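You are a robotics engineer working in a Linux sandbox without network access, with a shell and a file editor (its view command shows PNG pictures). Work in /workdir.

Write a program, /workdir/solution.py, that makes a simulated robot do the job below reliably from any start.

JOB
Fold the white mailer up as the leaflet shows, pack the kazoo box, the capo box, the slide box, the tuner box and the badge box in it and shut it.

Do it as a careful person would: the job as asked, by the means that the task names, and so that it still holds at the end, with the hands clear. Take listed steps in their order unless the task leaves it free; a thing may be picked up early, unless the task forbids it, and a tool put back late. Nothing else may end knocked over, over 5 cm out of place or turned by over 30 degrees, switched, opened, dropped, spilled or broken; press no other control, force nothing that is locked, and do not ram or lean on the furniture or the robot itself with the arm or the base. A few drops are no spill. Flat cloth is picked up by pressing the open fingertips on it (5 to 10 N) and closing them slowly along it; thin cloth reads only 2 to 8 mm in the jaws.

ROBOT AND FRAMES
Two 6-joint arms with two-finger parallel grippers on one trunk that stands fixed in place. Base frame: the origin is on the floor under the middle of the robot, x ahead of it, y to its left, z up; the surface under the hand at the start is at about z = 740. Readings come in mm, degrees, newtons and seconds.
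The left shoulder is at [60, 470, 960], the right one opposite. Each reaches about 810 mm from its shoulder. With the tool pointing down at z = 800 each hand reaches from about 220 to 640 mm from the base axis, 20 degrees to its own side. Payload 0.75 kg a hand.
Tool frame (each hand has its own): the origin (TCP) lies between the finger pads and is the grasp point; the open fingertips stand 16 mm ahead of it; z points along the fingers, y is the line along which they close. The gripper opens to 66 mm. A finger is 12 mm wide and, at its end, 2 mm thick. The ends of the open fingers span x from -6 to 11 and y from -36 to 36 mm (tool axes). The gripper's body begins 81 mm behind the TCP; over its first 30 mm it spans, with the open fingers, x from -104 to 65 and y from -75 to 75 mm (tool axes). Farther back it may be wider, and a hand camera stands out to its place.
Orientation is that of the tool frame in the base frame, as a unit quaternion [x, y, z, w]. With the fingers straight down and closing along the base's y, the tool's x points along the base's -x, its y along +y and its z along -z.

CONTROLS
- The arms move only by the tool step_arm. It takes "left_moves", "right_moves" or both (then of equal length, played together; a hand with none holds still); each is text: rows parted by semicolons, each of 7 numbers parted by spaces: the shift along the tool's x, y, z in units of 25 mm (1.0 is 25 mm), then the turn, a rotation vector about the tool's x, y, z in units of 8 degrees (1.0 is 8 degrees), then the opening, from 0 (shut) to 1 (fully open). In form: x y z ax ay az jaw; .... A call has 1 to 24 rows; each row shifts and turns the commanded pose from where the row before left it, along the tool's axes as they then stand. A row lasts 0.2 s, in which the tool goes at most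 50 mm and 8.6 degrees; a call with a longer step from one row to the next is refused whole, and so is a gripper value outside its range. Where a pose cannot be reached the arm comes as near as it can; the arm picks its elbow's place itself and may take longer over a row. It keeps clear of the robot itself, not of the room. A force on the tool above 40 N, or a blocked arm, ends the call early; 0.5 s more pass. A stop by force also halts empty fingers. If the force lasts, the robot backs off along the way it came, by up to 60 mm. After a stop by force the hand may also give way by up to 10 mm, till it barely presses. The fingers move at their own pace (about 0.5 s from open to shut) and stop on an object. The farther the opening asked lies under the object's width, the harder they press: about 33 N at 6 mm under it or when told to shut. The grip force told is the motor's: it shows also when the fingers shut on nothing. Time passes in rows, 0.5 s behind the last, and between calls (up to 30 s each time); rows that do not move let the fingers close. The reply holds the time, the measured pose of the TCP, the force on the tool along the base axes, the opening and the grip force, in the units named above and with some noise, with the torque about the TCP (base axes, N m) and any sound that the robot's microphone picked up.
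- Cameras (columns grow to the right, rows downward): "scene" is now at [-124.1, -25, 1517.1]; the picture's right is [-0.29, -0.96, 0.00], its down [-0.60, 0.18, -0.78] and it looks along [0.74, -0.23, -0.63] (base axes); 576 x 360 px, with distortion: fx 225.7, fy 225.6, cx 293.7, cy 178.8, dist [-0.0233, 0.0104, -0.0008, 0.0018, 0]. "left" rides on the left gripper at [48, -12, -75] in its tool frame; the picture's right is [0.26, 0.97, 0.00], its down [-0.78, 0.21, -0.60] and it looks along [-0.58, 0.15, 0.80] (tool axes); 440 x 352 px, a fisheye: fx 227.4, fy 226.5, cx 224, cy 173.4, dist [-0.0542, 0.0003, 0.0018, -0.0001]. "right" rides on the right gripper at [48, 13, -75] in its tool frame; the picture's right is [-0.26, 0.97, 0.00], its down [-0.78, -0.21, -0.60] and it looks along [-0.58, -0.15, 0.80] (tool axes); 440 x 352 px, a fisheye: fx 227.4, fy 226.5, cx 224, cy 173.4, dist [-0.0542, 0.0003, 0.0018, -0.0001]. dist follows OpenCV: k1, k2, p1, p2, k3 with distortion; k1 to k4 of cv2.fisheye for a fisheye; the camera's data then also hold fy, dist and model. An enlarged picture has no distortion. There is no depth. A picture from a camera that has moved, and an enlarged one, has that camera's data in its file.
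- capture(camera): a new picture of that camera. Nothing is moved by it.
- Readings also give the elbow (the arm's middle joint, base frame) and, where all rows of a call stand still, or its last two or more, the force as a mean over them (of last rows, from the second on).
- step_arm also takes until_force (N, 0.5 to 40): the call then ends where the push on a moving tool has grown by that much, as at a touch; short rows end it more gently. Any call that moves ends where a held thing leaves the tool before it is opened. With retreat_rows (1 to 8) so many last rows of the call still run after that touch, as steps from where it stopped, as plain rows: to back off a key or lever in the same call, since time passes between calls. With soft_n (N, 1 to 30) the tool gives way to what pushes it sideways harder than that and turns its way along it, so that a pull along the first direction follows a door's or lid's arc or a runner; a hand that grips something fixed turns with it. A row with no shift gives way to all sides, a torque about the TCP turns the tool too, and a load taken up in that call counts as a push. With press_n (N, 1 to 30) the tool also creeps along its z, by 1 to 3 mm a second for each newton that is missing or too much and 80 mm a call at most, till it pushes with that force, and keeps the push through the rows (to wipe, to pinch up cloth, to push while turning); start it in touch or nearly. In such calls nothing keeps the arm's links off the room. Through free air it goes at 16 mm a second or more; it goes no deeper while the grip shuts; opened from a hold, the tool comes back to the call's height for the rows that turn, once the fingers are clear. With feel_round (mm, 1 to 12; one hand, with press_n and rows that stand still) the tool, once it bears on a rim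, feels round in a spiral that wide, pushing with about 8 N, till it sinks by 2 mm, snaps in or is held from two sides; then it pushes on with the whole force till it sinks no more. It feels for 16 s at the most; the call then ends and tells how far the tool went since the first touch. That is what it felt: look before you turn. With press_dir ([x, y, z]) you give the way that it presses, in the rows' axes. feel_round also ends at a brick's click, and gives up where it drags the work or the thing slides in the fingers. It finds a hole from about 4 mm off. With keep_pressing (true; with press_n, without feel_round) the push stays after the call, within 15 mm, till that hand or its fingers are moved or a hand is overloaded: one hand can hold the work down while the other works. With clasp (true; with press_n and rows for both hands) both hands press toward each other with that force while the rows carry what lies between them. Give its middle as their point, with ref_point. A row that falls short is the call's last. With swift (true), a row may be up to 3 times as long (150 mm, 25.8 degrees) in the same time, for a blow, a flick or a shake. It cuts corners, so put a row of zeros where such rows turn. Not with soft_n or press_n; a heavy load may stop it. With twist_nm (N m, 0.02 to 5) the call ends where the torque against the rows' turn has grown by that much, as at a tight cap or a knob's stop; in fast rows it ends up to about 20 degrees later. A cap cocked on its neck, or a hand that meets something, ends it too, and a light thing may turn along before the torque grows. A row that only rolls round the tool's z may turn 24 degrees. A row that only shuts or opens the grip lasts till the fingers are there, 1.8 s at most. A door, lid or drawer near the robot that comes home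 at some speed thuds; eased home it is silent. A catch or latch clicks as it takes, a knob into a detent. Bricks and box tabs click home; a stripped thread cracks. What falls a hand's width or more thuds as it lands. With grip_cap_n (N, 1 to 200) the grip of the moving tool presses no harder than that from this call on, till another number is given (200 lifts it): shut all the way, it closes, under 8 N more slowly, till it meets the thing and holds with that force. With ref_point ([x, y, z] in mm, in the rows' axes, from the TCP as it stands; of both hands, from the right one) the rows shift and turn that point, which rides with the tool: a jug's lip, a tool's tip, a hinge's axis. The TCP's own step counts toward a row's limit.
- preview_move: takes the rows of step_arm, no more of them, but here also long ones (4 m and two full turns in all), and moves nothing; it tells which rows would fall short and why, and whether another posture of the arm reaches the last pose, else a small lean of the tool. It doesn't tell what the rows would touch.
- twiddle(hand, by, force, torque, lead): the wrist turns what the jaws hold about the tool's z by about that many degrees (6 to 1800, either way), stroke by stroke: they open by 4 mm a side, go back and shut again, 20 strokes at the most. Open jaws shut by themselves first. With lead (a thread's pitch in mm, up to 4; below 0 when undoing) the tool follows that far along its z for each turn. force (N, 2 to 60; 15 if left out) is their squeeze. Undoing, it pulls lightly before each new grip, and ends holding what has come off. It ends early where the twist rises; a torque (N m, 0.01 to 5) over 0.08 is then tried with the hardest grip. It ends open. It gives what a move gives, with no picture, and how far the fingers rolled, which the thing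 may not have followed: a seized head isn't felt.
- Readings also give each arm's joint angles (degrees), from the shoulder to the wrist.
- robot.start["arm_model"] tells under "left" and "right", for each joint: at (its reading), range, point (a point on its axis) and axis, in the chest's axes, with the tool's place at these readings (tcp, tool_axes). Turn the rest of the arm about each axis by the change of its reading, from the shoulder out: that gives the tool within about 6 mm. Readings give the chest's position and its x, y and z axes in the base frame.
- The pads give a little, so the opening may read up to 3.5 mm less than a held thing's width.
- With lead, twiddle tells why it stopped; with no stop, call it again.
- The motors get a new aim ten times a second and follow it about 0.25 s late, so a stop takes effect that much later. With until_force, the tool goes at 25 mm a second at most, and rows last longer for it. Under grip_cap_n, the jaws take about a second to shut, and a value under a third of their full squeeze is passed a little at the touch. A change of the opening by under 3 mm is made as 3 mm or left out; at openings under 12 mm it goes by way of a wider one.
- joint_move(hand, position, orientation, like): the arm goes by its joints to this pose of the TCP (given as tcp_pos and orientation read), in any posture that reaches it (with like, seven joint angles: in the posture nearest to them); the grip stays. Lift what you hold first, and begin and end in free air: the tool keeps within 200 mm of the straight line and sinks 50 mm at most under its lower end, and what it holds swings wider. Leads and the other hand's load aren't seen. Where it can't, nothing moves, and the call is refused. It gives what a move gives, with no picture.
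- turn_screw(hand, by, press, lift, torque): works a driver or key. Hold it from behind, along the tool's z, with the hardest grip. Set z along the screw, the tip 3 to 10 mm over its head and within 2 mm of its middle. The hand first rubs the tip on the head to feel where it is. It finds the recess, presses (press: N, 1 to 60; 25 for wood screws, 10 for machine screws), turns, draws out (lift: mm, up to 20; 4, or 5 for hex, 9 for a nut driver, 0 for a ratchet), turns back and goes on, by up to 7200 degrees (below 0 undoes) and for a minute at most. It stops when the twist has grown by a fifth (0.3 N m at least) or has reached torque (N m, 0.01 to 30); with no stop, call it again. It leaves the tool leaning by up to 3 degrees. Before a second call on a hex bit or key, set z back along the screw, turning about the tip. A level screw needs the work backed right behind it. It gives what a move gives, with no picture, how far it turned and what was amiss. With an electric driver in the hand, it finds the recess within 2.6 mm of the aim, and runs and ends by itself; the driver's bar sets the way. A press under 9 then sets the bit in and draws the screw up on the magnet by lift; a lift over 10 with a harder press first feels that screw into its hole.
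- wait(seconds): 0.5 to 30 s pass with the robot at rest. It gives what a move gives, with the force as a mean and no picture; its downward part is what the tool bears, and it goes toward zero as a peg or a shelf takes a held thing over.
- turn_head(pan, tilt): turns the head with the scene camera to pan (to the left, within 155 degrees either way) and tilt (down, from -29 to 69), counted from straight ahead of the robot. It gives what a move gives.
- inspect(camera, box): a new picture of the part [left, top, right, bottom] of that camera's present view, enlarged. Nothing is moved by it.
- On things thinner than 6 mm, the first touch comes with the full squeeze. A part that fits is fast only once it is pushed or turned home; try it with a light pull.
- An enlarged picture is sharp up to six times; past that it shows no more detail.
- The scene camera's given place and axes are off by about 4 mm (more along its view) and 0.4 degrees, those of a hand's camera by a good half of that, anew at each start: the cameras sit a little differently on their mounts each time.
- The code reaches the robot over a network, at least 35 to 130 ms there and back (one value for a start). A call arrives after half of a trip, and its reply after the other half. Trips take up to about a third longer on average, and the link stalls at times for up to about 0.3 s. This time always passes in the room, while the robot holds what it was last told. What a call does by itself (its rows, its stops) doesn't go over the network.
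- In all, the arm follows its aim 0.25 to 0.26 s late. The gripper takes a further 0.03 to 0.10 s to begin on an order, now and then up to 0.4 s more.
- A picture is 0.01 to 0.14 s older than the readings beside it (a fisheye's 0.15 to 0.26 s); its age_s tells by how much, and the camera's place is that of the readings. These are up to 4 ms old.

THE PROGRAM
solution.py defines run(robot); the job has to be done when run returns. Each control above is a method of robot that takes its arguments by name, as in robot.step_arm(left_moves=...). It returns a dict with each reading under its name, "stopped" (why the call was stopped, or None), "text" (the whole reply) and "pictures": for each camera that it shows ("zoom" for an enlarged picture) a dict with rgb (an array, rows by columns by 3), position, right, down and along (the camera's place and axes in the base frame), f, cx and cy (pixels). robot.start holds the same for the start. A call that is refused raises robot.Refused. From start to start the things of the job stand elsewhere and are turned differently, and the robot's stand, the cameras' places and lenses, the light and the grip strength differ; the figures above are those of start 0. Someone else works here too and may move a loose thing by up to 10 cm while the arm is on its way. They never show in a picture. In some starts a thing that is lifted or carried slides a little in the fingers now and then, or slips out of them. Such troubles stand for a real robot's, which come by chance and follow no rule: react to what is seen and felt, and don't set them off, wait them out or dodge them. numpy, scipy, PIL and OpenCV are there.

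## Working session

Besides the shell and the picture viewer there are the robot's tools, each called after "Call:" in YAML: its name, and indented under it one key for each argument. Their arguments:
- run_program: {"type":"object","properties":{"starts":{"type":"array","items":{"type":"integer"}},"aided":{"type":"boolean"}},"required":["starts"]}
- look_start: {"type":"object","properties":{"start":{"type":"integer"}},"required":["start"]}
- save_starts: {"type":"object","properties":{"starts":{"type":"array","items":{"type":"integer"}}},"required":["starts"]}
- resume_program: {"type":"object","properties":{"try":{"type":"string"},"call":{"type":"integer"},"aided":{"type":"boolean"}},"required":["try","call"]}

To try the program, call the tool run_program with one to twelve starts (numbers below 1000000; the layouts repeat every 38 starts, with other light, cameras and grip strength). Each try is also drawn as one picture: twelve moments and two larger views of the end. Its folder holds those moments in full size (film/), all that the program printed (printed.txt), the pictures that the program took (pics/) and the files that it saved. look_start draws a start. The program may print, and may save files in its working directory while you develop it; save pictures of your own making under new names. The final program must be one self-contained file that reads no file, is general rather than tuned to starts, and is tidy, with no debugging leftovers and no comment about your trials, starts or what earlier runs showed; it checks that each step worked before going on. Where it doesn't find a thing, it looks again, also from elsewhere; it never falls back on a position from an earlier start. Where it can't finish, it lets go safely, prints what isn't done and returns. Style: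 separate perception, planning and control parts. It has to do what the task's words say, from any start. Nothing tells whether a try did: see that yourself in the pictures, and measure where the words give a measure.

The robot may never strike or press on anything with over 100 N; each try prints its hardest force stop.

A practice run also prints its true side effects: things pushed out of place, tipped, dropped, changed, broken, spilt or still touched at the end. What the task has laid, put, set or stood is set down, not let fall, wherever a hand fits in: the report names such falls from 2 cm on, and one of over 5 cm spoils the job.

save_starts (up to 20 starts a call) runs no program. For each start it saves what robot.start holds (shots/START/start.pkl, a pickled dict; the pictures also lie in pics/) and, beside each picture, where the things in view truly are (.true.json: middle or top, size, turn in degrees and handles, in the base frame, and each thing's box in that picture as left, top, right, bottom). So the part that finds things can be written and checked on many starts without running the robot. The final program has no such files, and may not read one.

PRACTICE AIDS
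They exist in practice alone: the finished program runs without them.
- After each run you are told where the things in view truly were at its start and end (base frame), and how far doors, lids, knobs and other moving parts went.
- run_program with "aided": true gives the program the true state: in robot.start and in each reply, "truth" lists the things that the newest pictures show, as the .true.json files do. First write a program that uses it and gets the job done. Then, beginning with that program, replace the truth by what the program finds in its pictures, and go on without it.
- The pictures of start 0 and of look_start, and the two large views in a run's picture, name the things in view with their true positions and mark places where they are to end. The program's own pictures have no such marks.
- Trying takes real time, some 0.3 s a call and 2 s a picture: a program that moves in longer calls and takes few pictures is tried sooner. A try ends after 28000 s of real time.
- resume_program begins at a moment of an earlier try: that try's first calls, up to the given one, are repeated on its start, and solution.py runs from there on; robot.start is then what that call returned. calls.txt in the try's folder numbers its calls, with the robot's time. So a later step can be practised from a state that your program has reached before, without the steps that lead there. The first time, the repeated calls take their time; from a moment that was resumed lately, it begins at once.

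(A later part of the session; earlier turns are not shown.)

```bash
cd /workdir; cat src/g1_job.py src/g2_folding.py
```

```text
# ======================================================================================================
# The job: getting to know the scene, and moving about in it
# ======================================================================================================

class Workshop:
    """The robot together with all that is known of the scene."""
    HEAD_POSES = ((-12, 50), (-30, 55), (8, 55))
    CALIBRATION_VIEWS = 14

    def __init__(self, robot):
        self.rig = Rig(robot)
        self.room, self.survey = Room(), None
        self.scene, self.correction, self.white = None, np.eye(4), None
        self.mailer, self.doubt, self.boxes = None, Doubt(), {}

    def kinematics(self):
        return {hand: arm.kinematics for hand, arm in self.rig.arms.items()}

    def zoom(self, points, border=8):
        """An enlarged scene picture that holds all the points."""
        pixels = self.scene.project(np.array(points))
        low, high = pixels.min(0) - border, pixels.max(0) + border
        half = np.minimum(max(*((high - low) / self.scene.size), 1 / 6), 1) * (self.scene.size - 1) / 2
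        middle = np.clip((low + high) / 2, half, self.scene.size - 1 - half)
        return Shot(self.rig.picture('scene', np.r_[middle - half, middle + half]), self.correction)

    def obstacles(self, hand):
        """Points on the mailer, on the boxes and on the other arm."""
        other = self.rig.arms[OTHER[hand]]
        centres, radii = other.kinematics.spheres(other.goal, other.opening)
        skin = centres[:, None] + radii[:, None, None] * unit(grid(*[(-1, 0, 1)] * 3))
        card = [apply(self.mailer.pose, shell(self.mailer.angles))] if self.mailer else []
        return np.vstack([skin.reshape(-1, 3), *card, *(box.skin() for box in self.boxes.values())])

    def travel(self, hand, pose, opening=None, load=0):
        """Takes a hand through free air to a pose; load is how far what it holds stands out."""
        arm = self.rig.arms[hand]
        goal = arm.kinematics.joints(pose)
        if joint_leeway(goal) < -5:
            raise Setback(f'the {hand} hand cannot reach its next pose')
        width = max(self.rig.opening(hand), opening or 0)
        path = plan_travel(arm.kinematics, self.room, arm.goal, goal, width, self.obstacles(hand), load)
        arm.trim, arm.push = np.zeros(6), np.zeros(3)
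        self.rig.play({hand: path}, None if opening is None else {hand: opening})

    def reach(self, hand, pose, opening):
        """Travels to a pose over the mailer, and after a long way makes sure that it still lies there."""
        distance, before = norm((self.rig.goal(hand) - pose)[:3, 3]), self.mailer.pose
        self.travel(hand, pose, opening)
        if distance > 80:
            self.look()
            drift = self.mailer.pose @ inverse(before)
            if norm((drift @ pose - pose)[:3, 3]) > 4 or norm(turn_vector(drift)) > 2:
                raise Setback('the mailer has been moved')

    def let_go(self):
        """Opens the hands, draws them out of whatever they are in, and parks them."""
        rig = self.rig
        for hand in SIDE:
            pose = rig.goal(hand)
            if apply(pose, TIP)[2] < TABLE + 75:
                with contextlib.suppress(Setback):
                    rig.bear(hand, 0)
                    rig.grip(hand, FULL_OPENING if rig.opening(hand) > 1 else 0, rows=4)
                    rig.line(hand, shift(z=25) @ pose @ shift(z=-60), step=8)
        for hand in SIDE:
            with contextlib.suppress(Setback):
                self.park(hand)

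    def park(self, *hands):
        for hand in hands:
            if norm((self.rig.goal(hand) - PARKED[hand])[:3, 3]) > 40:
                self.travel(hand, PARKED[hand])

    def draw_back(self):
        """Takes the hands up and toward the trunk, as nothing is known yet of what stands ahead."""
        for hand in SIDE:
            self.rig.anchor(hand)
            pose = self.rig.goal(hand)
            with contextlib.suppress(Setback):
                self.rig.line(hand, shift(290 - pose[0, 3], -60 * SIDE[hand], 30) @ pose, step=30)

    def look_around(self):
        """Finds the blank, the table and what stands on it."""
        self.park(RIGHT, LEFT)
        for pan, tilt in self.HEAD_POSES:
            self.rig.call('turn_head', pan=pan, tilt=tilt)
            self.rig.call('wait', seconds=1)
            self.correction = np.eye(4)
            self.scene = Shot(self.rig.picture('scene'))
            place, fit = find_blank(self.scene)
            if fit < 0.35:
                continue
            place, self.correction, share = level_scene_camera(self.zoom(apply(lying(place), BLANK_RIM)), place)
            if share > 0.5:
                break
        else:
            raise Setback('the flat mailer was not found')
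        self.scene = Shot(self.scene.picture, self.correction)
        self.mailer = Mailer(place)
        self.white = card_white(self.scene, self.mailer)
        overview = self.zoom(grid((200, 900), (-950, 500), [TABLE]).tolist() + [[1000, -200, 1050]], 0)
        self.survey = survey_table(overview, self.mailer.pose)
        self.room = Room(self.survey)

    def calibrate(self, hand):
        """Learns where an arm's tool really is, from views of the flat blank. Tells whether that worked."""
        rig, arm, blank = self.rig, self.rig.arms[hand], self.mailer
        mount = inverse(read_pose(rig.robot.start, hand)) @ stated_pose(rig.robot.start['pictures'][hand])
        calibration = ArmCalibration(hand, blank)
        for q in plan_calibration(arm.kinematics, self.room, blank.pose, mount, self.CALIBRATION_VIEWS):
            with contextlib.suppress(Setback):
                self.travel(hand, arm.kinematics.pose(q), FULL_OPENING)
                rig.call('wait', seconds=0.5)
                shot = Shot(rig.picture(hand))
                calibration.add(shot, rig.joints(hand), inverse(read_pose(rig.reply, hand)) @ shot.pose)
        self.park(hand)
        self.look()
        if apart(self.mailer.place, blank.place) > 5 or not calibration.is_sound():
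            return False
        arm.kinematics, arm.camera_seat = calibration.kinematics, nudge(calibration.x[9:15])
        arm.camera_white = calibration.white()
        return True

    def prepare(self):
        self.look_around()
        for hand in (RIGHT, LEFT):
            if not any(self.calibrate(hand) for _ in range(3)):
                raise GiveUp(f'the {hand} arm could not be calibrated')

    def expect(self, angles=None, place=None, slack=12, vague=False):
        """Notes what an action should have done to the mailer, for the next look to check."""
        self.doubt.note(self.mailer, angles or {}, slack, vague)
        self.mailer = Mailer(self.mailer.place if place is None else place, {**self.mailer.angles, **(angles or {})})

    def view(self, shot):
        """A scene picture prepared for fitting, with the robot masked."""
        parts = [arm.kinematics.silhouette(self.rig.joints(hand), self.rig.opening(hand))
                 for hand, arm in self.rig.arms.items()]
        return CardView(shot, self.white, [np.concatenate(each) for each in zip(*parts)])

    def hand_view(self, hand, of_card=False):
        """A picture from a hand's camera prepared for fitting, with the fingers masked."""
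        shot, arm = self.rig.hand_shot(hand), self.rig.arms[hand]
        fingers = finger_spheres(self.rig.opening(hand))
        return CardView(shot, card_white(shot, self.mailer) if of_card else arm.camera_white,
                        (apply(self.rig.pose(hand), fingers[:, :3]), fingers[:, 3] + 8))

    def mailer_shots(self, mailer):
        """A picture of the tray and one of the lid, wide enough for panels that have not gone where they should."""
        states = [{**mailer.angles, **changes} for changes in
                  ({}, self.doubt.former, {name: mailer.angles[name] / 2 for name in self.doubt.former})]
        parts = [[name for name in PANELS if ('back wall' in lineage(name)) == of_lid] for of_lid in (False, True)]
        return [self.zoom(np.vstack([apply(mailer.pose @ folded(name, angles), FACE_SAMPLES[name])
                                     for name in names for angles in states]), 4) for names in parts]

    def look(self):
        """Updates the mailer from pictures. Tells whether they showed well what has been worked on."""
        fit = MailerFit(self.mailer, self.doubt, LATCHED if self.rig.clicks >= TABS else ())
        fit.solve([self.view(shot) for shot in self.mailer_shots(fit.mailer)])
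        found = fit.found()
        if not found:
            fit.search(self.view(self.zoom(apply(self.mailer.pose, shell(self.mailer.angles, rims_only=True)), 26)))
        if not found or not fit.framed():
            fit.solve([self.view(shot) for shot in self.mailer_shots(fit.mailer)])
        if not fit.found():
            raise Setback('the mailer is not to be seen')
        self.mailer, clear = fit.mailer, fit.clear()
        self.doubt = Doubt(former={} if clear else self.doubt.former)
        return clear

    def look_well(self):
        """Looks with empty hands, which get out of the way if they hide too much."""
        with contextlib.suppress(Setback):
            if self.look():
                return
        self.park(LEFT, RIGHT)
        self.look()
        self.doubt = Doubt()

    def look_from_hand(self, name, former):
        """Measures one hinge from above, for a panel whose edge rises along the head's line of sight."""
        fit = MailerFit(self.mailer, Doubt(former={name: former}), set(NAMES) - {name})
        fit.solve_angles(self.hand_view(RIGHT, of_card=True))
        fits, seen, _ = (values[NAMES.index(name)] for values in fit.support())
        if fits > 0.3 and seen > 40:
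            self.mailer = Mailer(self.mailer.place, fit.mailer.angles)
# ======================================================================================================
# The job: folding and closing the mailer
# ======================================================================================================

class Folding(Workshop):
    """The steps that work on the card. Each ends with a look, and raises Setback if it achieved nothing."""

    def __init__(self, robot):
        super().__init__(robot)
        self.finished, self.latch_presses, self.lid_presses = set(), 0, 0

    def bound(self, stroke):
        return stroke.bind(self.kinematics(), self.room, self.mailer.pose)

    def confirm(self, name, at_least):
        if self.mailer.angles[name] < at_least:
            raise Setback(f'the {name} stands at {self.mailer.angles[name]:.0f} degrees only')

    # ---- moving the whole mailer

    def move_mailer(self, move):
        self.park(LEFT)
        (self.drag if isinstance(move.stroke, Drag) else self.carry)(move.stroke)
        self.expect(place=move.place, slack=25)
        self.look_well()

    def drag(self, stroke):
        rig, first, last = self.rig, stroke.stations[0], stroke.stations[-1]
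        self.reach(RIGHT, stroke.at(first, 80), 0)
        rig.line(RIGHT, stroke.at(first, 10))
        rig.settle(RIGHT)
        rig.line(RIGHT, stroke.at(first, 1), step=4)
        rig.bear(RIGHT, 9)
        rig.grip(RIGHT, 0, rows=2)
        rig.line(RIGHT, *[stroke.at(moved, 1) for moved in stroke.stations], step=6)
        rig.bear(RIGHT, 0)
        rig.line(RIGHT, stroke.at(last, 80))

    def take_wall(self, stroke, opening):
        self.reach(RIGHT, shift(z=65) @ stroke.at(), opening)
        self.rig.line(RIGHT, shift(z=30) @ stroke.at())
        self.rig.settle(RIGHT)
        self.rig.line(RIGHT, stroke.at(), step=8)
        self.rig.grip(RIGHT, 0, FULL_SQUEEZE, rows=6)

    def carry(self, stroke):
        rig = self.rig
        self.take_wall(stroke, 44)
        rig.line(RIGHT, *[stroke.at(moved=moved) for moved in stroke.stations], angle=3)
        rig.settle(RIGHT)
        rig.grip(RIGHT, 36)
        rig.line(RIGHT, shift(z=65) @ stroke.at(moved=stroke.stations[-1]))

    # ---- side walls, wings and tuck flap

    def fold(self, name):
        """One stroke of the straddling fingers, which leaves the panel some degrees higher."""
        rig, crease, angle = self.rig, CREASES[name], self.mailer.angles[name]
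        self.park(LEFT)
        stroke = self.bound(Straddle(crease, angle))
        press = self.land(stroke, 28 if stroke.flat else 23 if stroke.lifting else 19)
        path = stroke.clear_path()
        if stroke.lifting:
            rig.bear(RIGHT, press, stroke.pad(FULL_OPENING - 5), (7 if stroke.flat else 5) * stroke.inward())
            rig.grip(RIGHT, 45, crease.squeeze, rows=3 if crease.squeeze > 8 else 7)
        with contextlib.suppress(Setback):
            rig.follow(RIGHT, [stroke.at(*step) for step in path], path[:, 1] - (12 if stroke.lifting else 1),
                       grip_cap_n=crease.squeeze if stroke.lifting else 30)
        for push in (0.5 * press, 2, 0):
            with contextlib.suppress(Setback):
                rig.bear(RIGHT, push, stroke.pad(FULL_OPENING))
                back = stroke.way_back(path, rig.goal(RIGHT), rig.opening(RIGHT))
                rig.follow(RIGHT, [stroke.at(*step) for step in back], back[:, 1])
                break
        rig.bear(RIGHT, 0)
        rig.line(RIGHT, stroke.at(5, z=6, back=2), stroke.at(5, z=100, back=4), opening=FULL_OPENING)
        self.expect({name: self.mailer.angles[name] + crease.gain(angle)})
        self.look_well()
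        if name.startswith('far') and norm((rig.goal(RIGHT) - stroke.at())[:3, 3]) < 130:
            self.look_from_hand(name, angle)
        self.confirm(name, min(angle + 2, crease.enough))

    def land(self, stroke, force):
        """Sets the fingers down astride the panel and pins the card with the inner one. Returns the push for that."""
        rig = self.rig
        lean, back = stroke.LANDING_LEAN if stroke.flat else 0, 0 if stroke.lifting else 10
        self.reach(RIGHT, stroke.at(lean, z=95, back=back), FULL_OPENING)
        rig.line(RIGHT, stroke.at(lean, z=stroke.edge(stroke.angle)[1] + (18 if stroke.flat else 12), back=back))
        rig.settle(RIGHT)
        if not stroke.lifting:
            rig.line(RIGHT, stroke.at(z=9, back=back), stroke.at(z=9), step=5)
        rig.line(RIGHT, shift(z=2.5) @ (stroke.on_outer_finger(lean) if stroke.flat else stroke.at()), step=4)
        rise, push = rig.touch_down(RIGHT, force, stroke.pad(FULL_OPENING))
        if abs(rise) > 8:
            raise Setback('the fingers did not come down where the table should be')
        stroke.base = shift(z=2.5 + rise) @ stroke.base
        if stroke.flat:
            stroke.start_at(self.level(stroke))
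        return push

    def level(self, stroke):
        """Rocks the hand on its outer finger till the inner one bears and the outer one begins to rise."""
        pads, heights = stroke.pad(FULL_OPENING) * [[1, 1, 1], [1, -1, 1]], []
        for lean in span(stroke.LANDING_LEAN, 3, 0.5):
            self.rig.follow(RIGHT, [stroke.on_outer_finger(lean)])
            inner, outer = apply(self.rig.pose(RIGHT), pads)[:, 2]
            if len(heights) > 1 and outer > np.median(heights[-3:]) + 0.25 and inner - outer < CARD + 1.5:
                break
            heights.append(outer)
        return lean

    # ---- ears

    def fold_ear(self, name):
        rig = self.rig
        self.park(LEFT)
        stroke = self.bound(EarRoll(*name.split()[:2], self.mailer.angles))
        rest = rest_angle(stroke.OVERBEND)
        self.reach(RIGHT, stroke.at(stroke.angle, -55), 30)
        rig.line(RIGHT, stroke.at(stroke.angle, -14))
        rig.settle(RIGHT)
        rig.line(RIGHT, stroke.at(stroke.angle), step=8)
        rig.grip(RIGHT, 0, 15, rows=5)
        swing = np.r_[span(stroke.angle, stroke.OVERBEND, 4), span(stroke.OVERBEND, rest, 6)]
        rig.follow(RIGHT, [stroke.at(angle) for angle in swing])
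        rig.grip(RIGHT, 24)
        rig.line(RIGHT, stroke.at(rest, -55), step=10)
        self.expect({name: rest - 6})
        self.look_well()
        self.confirm(name, EAR_FOLDED)

    # ---- the double front wall

    def roll_front_wall(self):
        rig = self.rig
        task = task_for('front wall', self.mailer.angles)
        way = task.ways[task.way_merits(self.kinematics(), self.room, self.mailer.place[None]).argmax()]
        grip, roll, tuck = (self.bound(stroke) for stroke in way)
        self.travel(LEFT, roll.at(*roll.approach[0]), 0)
        self.take_wall(grip, 53)
        shares = np.linspace(0, 1, int(roll.tipping / 1.5) + 1)
        rig.follow(RIGHT, [grip.at(moved=roll.moved(share, 0)) for share in shares])
        rig.line(LEFT, *[roll.at(*step) for step in roll.approach[1:]])
        rig.settle(LEFT)
        for steps in (roll.approach[-1:] + roll.onset, roll.onset[-1:] + roll.lift):
            steps = roll.fine_steps(steps)
            rig.follow_both({LEFT: [roll.at(*step) for step in steps],
                             RIGHT: [grip.at(moved=roll.moved(*step[2:])) for step in steps]})
            rig.bear(RIGHT, 8)
        slid = roll.moved(0, 1)
        self.expect({'front wall': 80}, place_of(grip.base @ slid), 10)
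        self.look()
        if self.mailer.angles['front wall'] < 30:
            raise Setback('the fingers did not get under the front wall')
        rig.line(RIGHT, grip.at(92, moved=slid @ shift(x=-4)), step=1.5, angle=1.5)
        with contextlib.suppress(Setback):
            for (inward, down), steps in roll.turn_in:
                rig.bear(LEFT, down, sideways=inward * roll.inward())
                rig.line(LEFT, *[roll.at(*step) for step in steps], step=3)
        rig.bear(LEFT, 11)
        rig.grip(LEFT, 0, rows=1)
        rig.bear(RIGHT, 0)
        rig.grip(RIGHT, 46)
        rig.line(RIGHT, grip.at(92, -70, slid))
        self.expect({**AGENDA['front wall'], 'wall top': 72, 'inner wall': 20}, slack=10)
        self.look()
        self.tuck_in(tuck, [roll.at(*step) for step in roll.LEAVE])

    def tuck_in(self, stroke, way_out):
        """Takes the inner wall over from the left hand, which then leaves, and draws it against the front wall."""
        rig = self.rig
        stroke.rebase(self.mailer.pose)
        self.travel(RIGHT, stroke.at(*stroke.HOVER[0]), stroke.HOVER[0][3])
        self.expect(slack=12)
        self.look()
        self.confirm('front wall', 64)
        stroke.rebase(self.mailer.pose)
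        rig.line(RIGHT, *[stroke.at(*step) for step in stroke.HOVER[1:]], step=10)
        rig.settle(RIGHT)
        rig.bear(RIGHT, 5)
        rig.follow(RIGHT, *stroke.path(stroke.LAND), grip_cap_n=FULL_SQUEEZE)
        rig.bear(LEFT, 0)
        rig.line(LEFT, *way_out, step=10)
        rig.follow(RIGHT, *stroke.path(stroke.DRAW))
        rig.grip(RIGHT, 0, rows=4)
        rig.bear(RIGHT, 0)
        if not 4 < rig.opening(RIGHT) < 30:
            raise Setback('the inner wall has slipped away')
        for _ in range(4):
            if rig.clicks < TABS:
                self.enter_tabs(stroke)
        rig.line(RIGHT, stroke.astride(12, 14), opening=30)
        rig.line(RIGHT, stroke.astride(20, 14), opening=FULL_OPENING)
        rig.grip(RIGHT, FULL_OPENING, rows=2)
        rig.line(RIGHT, stroke.astride(20, 100))
        self.park(LEFT)
        self.expect(AGENDA['latch' if rig.clicks >= TABS else 'front wall'], slack=10)
        self.look_well()
        self.confirm('front wall', 80)

    def enter_tabs(self, stroke):
        """Leans the hand on the lightly held double wall, which rubs the inner wall's tabs down into their slots."""
        rig = self.rig
        rig.line(RIGHT, stroke.astride(12, 14), opening=30)
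        rig.line(RIGHT, stroke.astride(10, 11), step=2)
        rig.settle(RIGHT)
        rig.grip(RIGHT, 0, FULL_SQUEEZE, rows=6)
        rig.follow(RIGHT, [stroke.wedged(lean) for lean in (0, 0, 0, *span(0, 20, 2))], grip_cap_n=8)

    def latch(self):
        rig, stroke = self.rig, self.bound(TopPress())
        self.park(LEFT)
        self.reach(RIGHT, stroke.at(120), 0)
        rig.line(RIGHT, stroke.at(68))
        rig.settle(RIGHT)
        rig.line(RIGHT, stroke.at(58), step=3)
        rig.touch_down(RIGHT, 30, TIP)
        rig.grip(RIGHT, 0, rows=2)
        rig.bear(RIGHT, 0)
        rig.line(RIGHT, stroke.at(120))
        self.latch_presses += 1
        self.expect(slack=4)
        self.look_well()
        self.confirm('front wall', 80)

    # ---- back wall and lid

    def raise_back_wall(self):
        """With the tray held down, sets the back ears square and creases the back wall against them."""
        rig = self.rig
        clamp = self.bound(Clamp())
        self.park(RIGHT)
        self.reach(LEFT, clamp.at(-70, 30), 34)
        rig.line(LEFT, clamp.at(-12, 10))
        rig.settle(LEFT)
        rig.line(LEFT, clamp.at(20), step=6)
        rig.grip(LEFT, 0, FULL_SQUEEZE, rows=5)
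        rig.bear(LEFT, 12)
        rig.grip(LEFT, 0, rows=2)
        self.expect(slack=5)
        self.look()
        for side in SIDES:
            if self.mailer.angles[f'{side} back ear'] < EAR_SQUARE:
                self.flatten_ear(side)
        self.lift_lid()
        rig.bear(LEFT, 0)
        rig.grip(LEFT, 22)
        rig.line(LEFT, clamp.at(-25, 35), clamp.at(-40, 120))
        self.park(LEFT, RIGHT)
        self.expect(slack=5)
        self.look_well()
        self.confirm('back wall', BACK_WALL_CREASED)

    def flatten_ear(self, side):
        rig = self.rig
        stroke = self.bound(EarFlatten(side, self.mailer.angles[f'{side} back ear']))
        self.travel(RIGHT, stroke.at(stroke.angle - 16, 70), 0)
        rig.line(RIGHT, stroke.at(stroke.angle - 16), step=10)
        rig.settle(RIGHT)
        sweep = np.r_[span(stroke.angle - 10, stroke.OVERBEND, 8), span(stroke.OVERBEND, 85, 12)]
        rig.follow(RIGHT, [stroke.at(angle) for angle in sweep] + [stroke.at(85, up) for up in (10, 25, 45, 70)])
        self.expect({stroke.name: 90})

    def lift_lid(self):
        rig = self.rig
        stroke = self.bound(LidLift(self.mailer.angles))
        self.travel(RIGHT, stroke.at(stroke.start, -55), 34)
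        rig.line(RIGHT, stroke.at(stroke.start, -12), step=10)
        rig.settle(RIGHT)
        rig.line(RIGHT, stroke.at(stroke.start), step=8)
        rig.grip(RIGHT, 0, 15, rows=5)
        for first, last in ((stroke.start, 45), (45, 80), (80, stroke.TOP)):
            rig.follow(RIGHT, [stroke.at(angle) for angle in span(first, last, 2.5)])
            rig.settle(RIGHT, 1)
        rig.follow(RIGHT, [stroke.at(angle) for angle in span(stroke.TOP, stroke.RELEASE, 3)])
        rig.grip(RIGHT, 27)
        rig.line(RIGHT, stroke.at(stroke.RELEASE, -50), step=10)
        self.expect({'back wall': 30, 'lid': 0, 'flap': stroke.flap - 4})

    def close_lid(self):
        """Takes up the closing at the stage that the lid is found in."""
        push, tuck, angles = self.bound(LidPush()), self.bound(FlapTuck()), self.mailer.angles
        if angles['lid'] < LID_STUCK:
            self.swing_lid(push, tuck)
            self.tuck_flap(push, tuck)
        else:
            self.park(RIGHT)
            self.reach(LEFT, tuck.point(-150, 110), 0)
            if not self.mailer.flap_is_in():
                return self.reopen_lid(tuck)
        self.press_lid(tuck)

    def swing_lid(self, push, tuck):
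        """Brings the lid most of the way over, and ends with the tray between the two hands."""
        rig = self.rig
        approach, sweep = push.plan(self.mailer.angles['back wall'], self.mailer.angles['lid'])
        self.travel(LEFT, tuck.point(-150, 110), 0)
        self.reach(RIGHT, approach[0], 0)
        rig.line(LEFT, tuck.point(-108, 30), step=10)
        rig.settle(LEFT)
        rig.line(LEFT, tuck.point(-94, 30), step=4)
        rig.line(RIGHT, *approach[1:])
        rig.settle(RIGHT)
        self.expect({'back wall': 52, 'lid': 45}, slack=6)
        for part in sweep:
            rig.line(RIGHT, *part, step=8, angle=4)
            rig.settle(RIGHT, 1)
        openings = span(0, FULL_OPENING, 8)
        rig.follow(RIGHT, [push.at(*push.LOWER[-1], opening=opening) for opening in openings], openings)
        rig.line(RIGHT, *[shift(*back * push.base[:3, 1]) @ push.astride(60) for back in (5, -5)], step=4, angle=3)
        push.felt_at(rig.pose(RIGHT))
        tuck.felt_at(rig.pose(LEFT))
        rig.line(RIGHT, push.astride(60))
        self.expect({'back wall': 90, 'lid': 60}, slack=6)
        self.look()
        if self.mailer.lid_gap() > 39:
            raise Setback('the lid has not come over')

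    def tuck_flap(self, push, tuck):
        rig, (lid, flap, distance) = self.rig, tuck.STEER[0]
        first = min(self.mailer.angles['flap'], 75) - 10
        rig.line(LEFT, tuck.point(-150, 50), tuck.at(lid, first, 70, 30), tuck.at(lid, first, distance, 12), step=10)
        rig.settle(LEFT)
        rig.line(LEFT, *[tuck.at(lid, angle, distance) for angle in span(first, flap, 15)], step=3)
        rig.settle(LEFT, 1)
        self.expect({'back wall': 52, 'lid': 45}, slack=8)
        for step in tuck.STEER[1:]:
            rig.lines({RIGHT: push.astride(step[0] + 4), LEFT: tuck.at(*step)}, 2.5)
        rig.line(LEFT, tuck.point(-115, 85), tuck.point(-105, 112), step=10)

    def press_lid(self, tuck):
        """Presses the lid level, and again when the back wall is free: as that springs back, the lid rises."""
        rig, height = self.rig, LID_TOP - 0.5 - 3 * min(self.lid_presses, 3)
        self.lid_presses += 1
        rig.line(LEFT, tuck.point(-58, 108), step=10)
        rig.settle(LEFT, 1)
        for _ in range(2):
            rig.line(LEFT, tuck.point(-58, height), step=3)
            rig.grip(LEFT, 0, rows=2)
            rig.line(LEFT, tuck.point(-58, 80))
            if rig.goal(RIGHT)[2, 3] < TABLE + 120:
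                rig.line(RIGHT, shift(z=70) @ rig.goal(RIGHT) @ shift(z=-12))
        rig.line(LEFT, tuck.point(-70, 130))
        self.park(LEFT, RIGHT)
        self.expect(AGENDA['lid'], slack=8)
        self.look_well()
        if not self.mailer.is_shut():
            raise Setback('the lid is not shut')

    def reopen_lid(self, tuck):
        """Lifts the lid by a tuck flap that has stayed outside."""
        rig = self.rig
        rig.line(LEFT, tuck.point(-175, 45), tuck.point(-135, 24), tuck.point(-100, 24), step=8)
        rig.line(LEFT, tuck.point(-98, 90), tuck.point(-70, 150), tuck.point(-50, 175), tuck.point(-150, 175), step=6)
        self.park(LEFT)
        self.expect({'back wall': 52, 'lid': 48}, slack=15)
        self.look_well()
```

View /workdir/runs/114_start97/film.png

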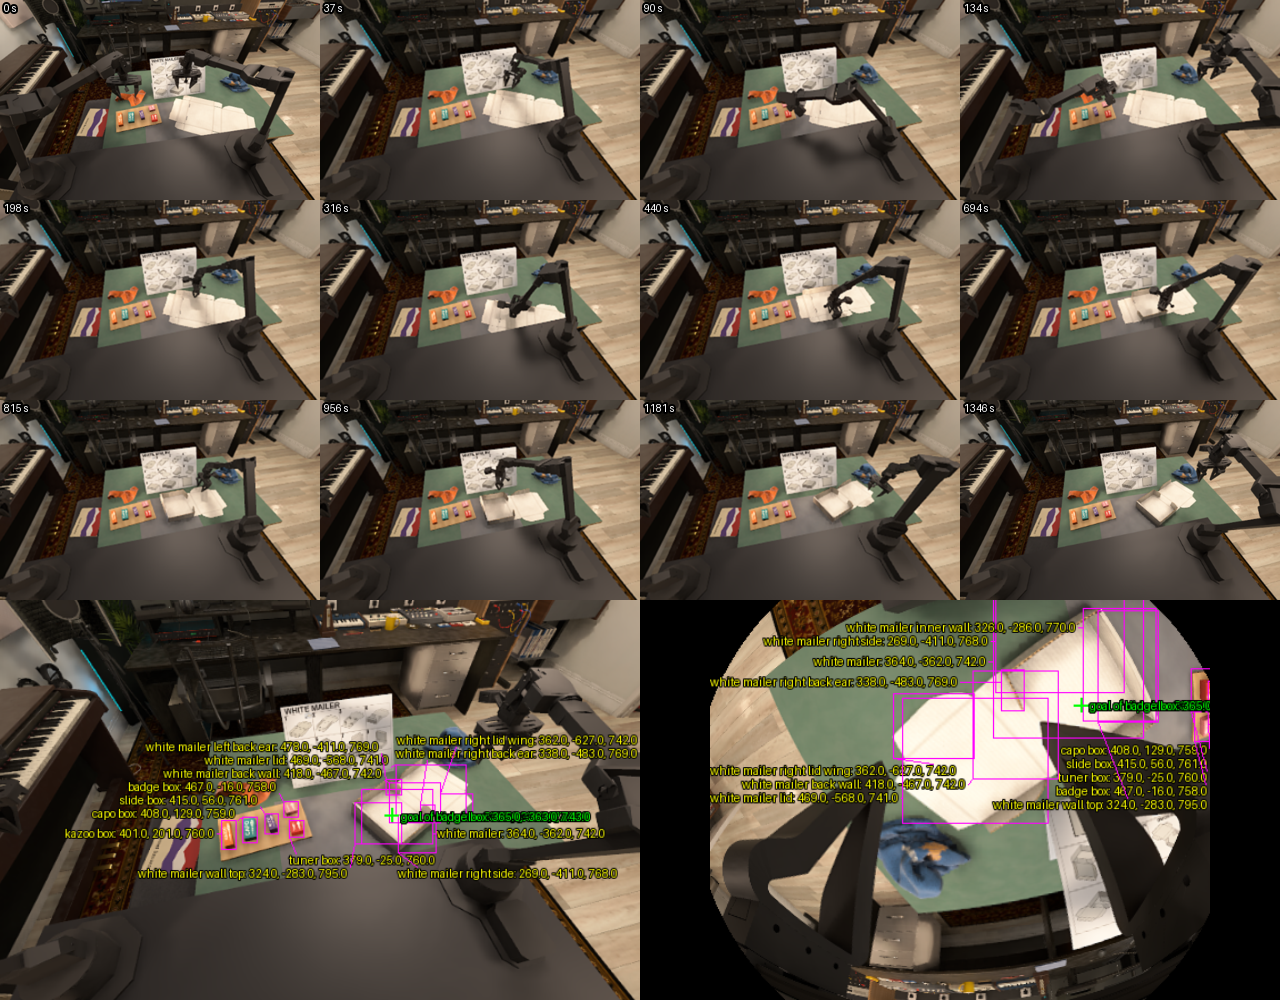

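```bash
cd /workdir; cat src/g4_run.py; grep -n "^class \|^def \|^[A-Z_]* = " src/e2_strokes.py | head -50; sed -n '/^class Crease/,/^class EarRoll/p' src/e2_strokes.py
```

```text
# ======================================================================================================
# The job: what comes next, and what to do when it goes wrong
# ======================================================================================================

class Job(Packer):
    """Works through the agenda, always going by what the pictures show to be done."""
    MOST_SETBACKS, MOST_ROUNDS = 7, 160

    def __init__(self, robot):
        super().__init__(robot)
        self.planner, self.setbacks, self.moves = None, 0, 0

    def is_done(self, step):
        angles, rolled = self.mailer.angles, self.mailer.angles['front wall'] > 80
        if step in ('front wall', 'latch'):
            return self.rig.clicks >= TABS or rolled and (step == 'front wall' or self.latch_presses >= 3)
        if step == 'packing':
            return len(self.packed) == len(ITEMS)
        if step == 'lid':
            return self.mailer.is_shut()
        if step == 'back wall':
            return angles[step] >= BACK_WALL_CREASED or angles['lid'] > LID_CREASED
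        if step in LID_PARTS and angles['back wall'] > 10 or step not in LID_PARTS and rolled:
            return True
        return angles[step] >= (CREASES[step].enough if step in CREASES else EAR_FOLDED) - 9 * (step in self.finished)

    def open_steps(self):
        steps = [step for step in AGENDA if not self.is_done(step)]
        self.finished = set(AGENDA) - set(steps)
        return steps

    def left_undone(self):
        loose = ' and the '.join(item.name for item in ITEMS if item.name not in self.packed)
        return [f'packing the {loose}' if step == 'packing' else step for step in AGENDA if step not in self.finished]

    def take_step(self, steps):
        """Does the next step, or brings the mailer to a place where it can be done."""
        choices = [step for step in steps if STAGE.get(step, step) == STAGE.get(steps[0], steps[0])]
        self.room = self.planner.room(steps[0])
        step, move = self.planner.choose(choices, self.mailer, self.moves)
        self.moves = self.moves + 1 if move else 0
        if move:
            return self.move_mailer(move)
        attempt = step, self.mailer.place
        try:
            self.do(step)
        except Setback:
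            self.planner.failures.append(attempt)
            raise
        self.setbacks = 0

    def do(self, step):
        if step in CREASES:
            self.fold(step)
        elif step.endswith('ear'):
            self.fold_ear(step)
        else:
            {'front wall': self.roll_front_wall, 'latch': self.latch, 'back wall': self.raise_back_wall,
             'packing': self.pack_next, 'lid': self.close_lid}[step]()

    def recover(self):
        """Lets go and looks at everything anew."""
        self.let_go()
        self.expect(slack=15, vague=True)
        self.look_well()

    def carry_out(self):
        self.draw_back()
        troubled = False
        for _ in range(self.MOST_ROUNDS):
            try:
                if not self.planner:
                    self.prepare()
                    self.planner = StationPlanner(self.kinematics(), self.survey)
                elif troubled:
                    self.recover()
                steps, troubled = self.open_steps(), False
                if not steps:
                    return
                self.take_step(steps)
            except Setback as setback:
                print(f'Setback: {setback}.')
                self.setbacks, troubled = self.setbacks + 1, True
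                if self.setbacks > self.MOST_SETBACKS:
                    raise GiveUp('one attempt after the other has failed') from setback
        raise GiveUp('too many attempts')


def run(robot):
    job = Job(robot)
    try:
        job.carry_out()
        print('The mailer is folded, packed and shut.')
        if job.rig.clicks < TABS:
            print('The tabs of the front wall were pressed, but not heard to click home.')
    except (GiveUp, *NOTHING_TO_FIT) as reason:
        print(f'Stopping: {reason}. Not done: {", ".join(job.left_undone())}.')
    job.let_go()
5:AMPLE = 12.0        # leeway beyond which a place or variant is no better
6:LID_CREASED = 20
9:def leaning(angle, toward):
14:class Stroke:
40:class Straddle(Stroke):
155:class EarRoll(Stroke):
177:class WallGrip(Stroke):
206:class Drag(Stroke):
223:class FrontRoll(Stroke):
292:class TuckIn(Stroke):
338:class TopPress(Stroke):
350:class Clamp(Stroke):
361:class EarFlatten(Stroke):
377:class LidLift(Stroke):
396:class LidPush(Stroke):
441:class FlapTuck(Stroke):
466:class Packing(Stroke):
```

```bash
cd /workdir; cat src/f_control.py
```

```text
# ======================================================================================================
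# Control: moving the soft arms
# ======================================================================================================

class Arm:
    """What an arm is meant to do, and the command that makes its soft joints do it."""

    def __init__(self, hand, reply):
        self.hand = hand
        self.kinematics, self.camera_seat, self.camera_white = Kinematics(hand), np.eye(4), None
        self.opening = FULL_OPENING
        self.push, self.push_at = np.zeros(3), TIP
        self.rest_at(read_joints(reply, hand))
        self.sent = self.command(self.goal)

    def rest_at(self, q):
        self.goal, self.heading, self.trim = q, np.zeros(6), np.zeros(6)

    def command(self, q):
        """Leads the wanted posture by the joints' sag and dead band, and by the give that makes the push."""
        point = apply(tool_pose(self.hand, q), self.push_at)
        give = SAG * gravity_torques(self.hand, q) - joint_torques(self.hand, q, point, self.push) / STIFFNESS
        return q - give + self.heading * (DEAD_BAND + DEAD_BAND_PER_LOAD * np.abs(give)) + self.trim

    def advance(self, q):
        self.heading = np.clip(self.heading + (q - self.goal) / 0.12, -1, 1)
        self.goal = q
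        return self.command(q)

    def rows_needed(self, command):
        step = inverse(tool_pose(self.hand, self.sent)) @ tool_pose(self.hand, command)
        return int(max(norm(step[:3, 3]) / 46, norm(turn_vector(step)) / 8)) + 1

    def row(self, command, opening):
        step = inverse(tool_pose(self.hand, self.sent)) @ tool_pose(self.hand, command)
        self.sent, self.opening = command, float(np.clip(opening, 0, FULL_OPENING))
        return ' '.join(f'{v:.5f}' for v in (*step[:3, 3] / 25, *turn_vector(step) / 8, self.opening / FULL_OPENING))


class Rig:
    """The robot, moved in true poses."""
    ROWS_PER_CALL = 24

    def __init__(self, robot):
        self.robot, self.reply = robot, robot.start
        self.arms = {hand: Arm(hand, robot.start) for hand in SIDE}
        self.clicks = 0

    def call(self, name, **arguments):
        try:
            reply = getattr(self.robot, name)(**arguments)
        except self.robot.Refused as refusal:
            raise Setback(f'{name} was refused: {refusal}') from refusal
        if 'left_tcp_pos' in reply:
            self.reply = reply
        self.clicks += str(reply.get('heard') or '').count('click')
        return reply

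    def picture(self, camera, box=None):
        if box is None:
            return self.call('capture', camera=camera)['pictures'][camera]
        return self.call('inspect', camera=camera, box=[int(v) for v in box])['pictures']['zoom']

    def hand_shot(self, hand):
        """A picture from a hand's camera, with the camera's pose as calibrated."""
        shot = Shot(self.picture(hand))
        shot.pose = self.pose(hand) @ inverse(read_pose(self.reply, hand)) @ shot.pose @ self.arms[hand].camera_seat
        return shot

    def joints(self, hand):
        return read_joints(self.reply, hand)

    def pose(self, hand):
        return self.arms[hand].kinematics.pose(self.joints(hand))

    def goal(self, hand):
        return self.arms[hand].kinematics.pose(self.arms[hand].goal)

    def opening(self, hand):
        return self.reply[hand + '_opening']

    def anchor(self, hand):
        """Makes the robot's commanded pose known again, after a stop has changed it."""
        arm = self.arms[hand]
        arm.push = np.zeros(3)
        arm.rest_at(self.joints(hand))
        arm.sent = arm.command(arm.goal)
        pose = tool_pose(hand, arm.sent)
        try:
            self.call('joint_move', hand=hand, position=pose[:3, 3].tolist(), like=np.insert(arm.sent, 2, 0).tolist(),
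                      orientation=Rotation.from_matrix(pose[:3, :3]).as_quat().tolist())
        except Setback:
            arm.sent = arm.goal

    def play(self, paths, openings=None, **options):
        """Plays joint paths of one or both hands together; openings gives each hand's at every step."""
        count = max(len(path) for path in paths.values())
        paths = {hand: list(path) + [path[-1]] * (count - len(path)) for hand, path in paths.items()}
        openings = {hand: np.broadcast_to((openings or {}).get(hand, self.arms[hand].opening), count) for hand in paths}
        for hand, path in paths.items():
            jump = np.abs(np.diff([self.arms[hand].goal, *path], axis=0)).max()
            if not (joint_leeway(np.array(path)) > -8).all() or jump > 90:
                raise Setback(f'the {hand} arm cannot follow the path')
        rows, steps = {hand: [] for hand in paths}, []
        for i in range(count):
            moves = {hand: (self.arms[hand].sent, self.arms[hand].advance(path[i])) for hand, path in paths.items()}
            parts = max(self.arms[hand].rows_needed(end) for hand, (_, end) in moves.items())
            for hand, (start, end) in moves.items():
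                rows[hand] += [self.arms[hand].row(q, openings[hand][i])
                               for q in np.linspace(start, end, parts + 1)[1:]]
            steps += [i] * parts
        for first in range(0, len(steps), self.ROWS_PER_CALL):
            moves = {hand + '_moves': ';'.join(rows[hand][first:first + self.ROWS_PER_CALL]) for hand in paths}
            reply = self.call('step_arm', **moves, **options)
            trouble = reply['stopped'] or ('out of reach' in reply['text'] and 'out of reach')
            if not trouble:
                continue
            pushes = {hand: self.arms[hand].push for hand in paths}
            for hand in paths:
                self.anchor(hand)
            if 'left the tool' not in trouble:
                raise Setback(trouble[:90])
            row = re.search(r'row (\d+)', trouble)
            done = min(steps[min(first + (int(row.group(1)) if row else 1), len(steps) - 1)], count - 1)
            for hand in paths:
                self.arms[hand].push = pushes[hand]
            return self.play({hand: path[done:] for hand, path in paths.items()},
                             {hand: values[done:] for hand, values in openings.items()}, **options)

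    def follow(self, hand, poses, opening=None, **options):
        """One row for each pose."""
        self.play({hand: self.arms[hand].kinematics.joints(np.array(poses))},
                  None if opening is None else {hand: opening}, **options)

    def follow_both(self, poses):
        self.play({hand: self.arms[hand].kinematics.joints(np.array(poses[hand])) for hand in poses})

    def line(self, hand, *goals, step=12, angle=6, opening=None):
        """Straight lines through the goals, at most step mm and angle degrees a row."""
        self.follow(hand, glide(self.goal(hand), goals, step, angle), opening)

    def lines(self, goals, step):
        """Both hands along straight lines, leaving and arriving together."""
        count = max(len(glide(self.goal(hand), [goal], step)) for hand, goal in goals.items())
        paths = {}
        for hand, goal in goals.items():
            arm = self.arms[hand]
            paths[hand] = np.linspace(arm.goal, arm.kinematics.joints(goal), count + 1)[1:]
        self.play(paths)

    def grip(self, hand, opening, force=None, rows=3):
        cap = {} if force is None else {'grip_cap_n': force}
        self.play({hand: [self.arms[hand].goal] * rows}, {hand: opening}, **cap)

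    def bear(self, hand, force, at=TIP, sideways=0):
        """From the next move on, the hand presses down with this force."""
        self.arms[hand].push, self.arms[hand].push_at = sideways - force * Z, at

    def touch_down(self, hand, force, at):
        """Presses down till the motors tell of this force, and takes the height reached for the goal.

        Returns how far that lies above the former goal, and the push that keeps up the force there.
        """
        arm, push = self.arms[hand], 0.0
        for _ in range(7):
            lack = force - self.reply[hand + '_contact_force'][2]
            if lack < 2.5:
                break
            push += min(0.8 * lack, 11)
            self.bear(hand, push, at)
            self.play({hand: [arm.goal]})
        tips = [fingertip(side, self.opening(hand)) for side in (1, -1)]
        rise = apply(self.pose(hand), tips)[:, 2].min() - apply(self.goal(hand), tips)[:, 2].min()
        arm.goal = arm.kinematics.joints(shift(z=rise) @ self.goal(hand))
        push = np.clip(push + rise / compliance(hand, arm.goal, at), force - 9, force + 1)
        self.bear(hand, push, at)
        return rise, push

    def settle(self, hand, tries=2):
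        """Corrects what the joints still lack of their goal."""
        arm = self.arms[hand]
        for _ in range(tries):
            miss = inverse(self.goal(hand)) @ self.pose(hand)
            if norm(apply(miss, TIP) - TIP) < 1.2 and norm(turn_vector(miss)) < 0.6:
                return
            lack = arm.goal - self.joints(hand)
            lack[np.abs(lack) < 0.06] = 0
            arm.trim = arm.trim + 0.7 * lack * (lack * arm.heading > 0.9 * np.abs(lack))
            arm.heading = np.where(lack != 0, np.sign(lack), arm.heading)
            self.play({hand: [arm.goal]})
```

```bash
cd /workdir; sed -n 1,154p src/e2_strokes.py; grep -n "Crease" -A12 src/c_mailer.py | head -70
```

```text
# ======================================================================================================
# Planning: the strokes of the hands, in the mailer's frame
# ======================================================================================================

AMPLE = 12.0        # leeway beyond which a place or variant is no better
LID_CREASED = 20


def leaning(angle, toward):
    """A finger direction that is turned from straight down toward a level direction."""
    return toward * sind(angle) - Z * cosd(angle)


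class Stroke:
    """One hand's way of doing one thing to the mailer. It has variants, of which the first are preferred."""
    hand, variants = RIGHT, [1, -1]
    base, variant, arm = np.eye(4), None, None

    def keys(self):
        """Poses that outline the stroke."""
        raise NotImplementedError

    def merits(self, arms, room, poses):
        """The leeway of each variant for each pose of the mailer."""
        self.base, paths = np.eye(4), []
        for self.variant in self.variants:
            paths.append(self.keys())
        paths = np.array(paths)
        grazing = apply(paths, HAND_CORNERS)[..., 2].min((1, 2)) < 2
        leeway = in_batches(lambda some: ease(arms[self.hand], room, some[:, None, None] @ paths), poses, 200)
        return np.minimum(leeway, AMPLE) - 100 * grazing - 0.4 * np.arange(len(paths)) / 2

    def bind(self, arms, room, pose):
        """Picks the best variant, and from now on gives poses in the base frame."""
        merits = self.merits(arms, room, pose[None])[0]
        self.base, self.variant, self.arm = pose, self.variants[merits.argmax()], arms[self.hand]
        return self


class Straddle(Stroke):
    """One finger pins the card inside a hinge while the other takes the panel by its edge and folds it.

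    A low panel is lifted by leaning the hand with the edge stuck to the outer finger; a steep one is pushed over.
    The path is a list of (lean, opening). In a section across the hinge, u runs inward from it.
    """
    variants = [(sign, roll) for roll in (0, 8, -8, 16, -16, 24, -24) for sign in (1, -1)]
    FLAT, STEEP, LANDING_LEAN = 7, 43, -6.5

    def __init__(self, crease, angle):
        self.hinge, self.length, self.angle = hinge_frame(crease.panel), crease.length, angle
        self.flat, self.lifting = angle < self.FLAT, angle < self.STEEP
        if self.flat:
            self.variants = self.variants[:6]
        self.pin = min(64 + self.edge(angle)[0], self.length + 9)
        if self.lifting:
            self.pin = min(self.pin - 2.5, 14)
            self.path = self.lifting_path(33 if self.flat else 52)
        else:
            self.path = self.pushing_path(crease.overbend)

    def edge(self, angle, face=-1):
        """The section point of the panel's free edge, on its outer (-1) or inner (1) face."""
        return np.array([-self.length * cosd(angle) + face * CARD / 2 * sind(angle),
                         CARD / 2 + self.length * sind(angle) + face * CARD / 2 * cosd(angle)])

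    def lifting_path(self, last_lean):
        lean = np.arange(0, last_lean + 0.1, 1.5)
        height = max(self.length * sind(self.angle) - CARD, 0)
        u, z = self.pin + height * sind(lean), CARD / 2 + height * cosd(lean)
        along = z * sind(lean) - u * cosd(lean)
        opening = np.sqrt(np.maximum(along ** 2 - u ** 2 - z ** 2 + self.length ** 2, 0)) - along - 0.087 * height
        return list(zip(lean, np.minimum(opening, FULL_OPENING)))

    def pushing_path(self, last_angle):
        path, pin, radius = [], np.array([self.pin, CARD]), min(0.62 * self.length, 0.75 * self.pin)

        def from_finger(point, lean):
            return (point - pin) @ [-cosd(lean), sind(lean)], (point - pin) @ [sind(lean), cosd(lean)]

        def gap(angle, lean):
            across, up = from_finger(self.edge(angle, 1), lean)
            return across + 0.087 * up

        for angle in np.arange(self.angle, last_angle + 0.1, 3.0):
            outward = -np.array([sind(angle), cosd(angle)])
            touch = np.array([-radius * cosd(angle), CARD / 2 + radius * sind(angle)]) + CARD / 2 * outward - pin
            lean = np.clip(min((angle - max(self.angle, 60)) * 0.8, atand(touch[1], -touch[0])), 0, 46)
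            while angle > 120 and gap(angle, lean) < 2 and lean < 46:
                lean += 0.5
            if angle > 120 and gap(angle, lean) < 0:
                break
            across, up = from_finger(self.edge(angle), lean)
            opening = across - 0.087 * max(up, 0) if angle - lean < 95 else (
                (CARD / 2 - outward @ [self.pin, CARD / 2]) / (outward @ [-cosd(lean), sind(lean)]))
            path.append((lean, min(opening, FULL_OPENING)))
        return path

    def pad(self, opening):
        """The part of the inner finger that bears on the card."""
        sign, roll = self.variant
        return fingertip(sign, opening) - 6 * np.sign(roll) * X

    def at(self, lean=0.0, opening=FULL_OPENING, z=1.0, back=0.0):
        sign, roll = self.variant
        R = pointing(np.zeros(3), leaning(lean, -X), sign * X)[:3, :3] @ spin(1, roll)
        return self.base @ self.hinge @ frame(R, np.array([self.pin - back, 0, z]) - R @ self.pad(opening))

    def inward(self):
        return (self.base @ self.hinge)[:3, 0]

    def on_outer_finger(self, lean):
        return self.at(lean, z=max(-2 - FULL_OPENING * sind(lean), 1))

    def start_at(self, lean):
        """Makes the path begin at the lean at which both fingers were felt to bear."""
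        self.path = [(a + lean + 1.5, opening) for a, opening in self.path]

    def clear_path(self):
        """The path, as far as the arm can follow it and the gripper's body stays off the table."""
        poses = np.array([self.at(*step) for step in self.path])
        clear = apply(poses, HAND_CORNERS)[..., 2].min(1) > TABLE + 5
        clear &= joint_leeway(joint_path(self.arm, poses)) > -1
        clear[:4] = True
        path = np.array(self.path)[np.logical_and.accumulate(clear)]
        return path if self.lifting else self.gradual([(0, FULL_OPENING), *path])

    def way_back(self, path, pose, opening):
        """From where the hand has got to on the path, to the open hand nearly upright."""
        lean = atand(-self.inward() @ pose[:3, 2], -pose[2, 2])
        if self.lifting:
            steps = [(lean, d) for d in np.arange(min(opening, 65), FULL_OPENING, 3)]
            steps += [(a, FULL_OPENING) for a in np.arange(lean, 5, -5)]
        else:
            steps = [(lean, opening)] + [(a, d) for a, d in path[::-2] if d > opening]
        return self.gradual([(min(a, 45 + d / 8), d) for a, d in steps + [(steps[-1][0], FULL_OPENING)]])

    @staticmethod
    def gradual(steps):
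        """More steps where the jaws would move faster than the arm can make up for."""
        pieces = [np.linspace(a, b, int(abs(a[1] - b[1]) / 3.5) + 2)[1:] for a, b in zip(steps, steps[1:])]
        return np.vstack([steps[0], *pieces])

    def merits(self, arms, room, poses):
        """Close to the shoulder the joints' friction takes up much of the push that a flat panel needs."""
        reach = norm((poses @ self.hinge)[:, :2, 3] - SHOULDER[RIGHT][:2])[:, None]
        return np.minimum(super().merits(arms, room, poses), (reach - 240) / 10 if self.flat else AMPLE)

    def keys(self):
        steps = [step for step in self.path if step[0] < 47]
        first = self.LANDING_LEAN if self.flat else 0
        some = [steps[i] for i in (len(steps) // 3, 2 * len(steps) // 3, -1)]
        return [self.at(first, z=85), self.at(first, z=4)] + [self.at(*step) for step in some]
```

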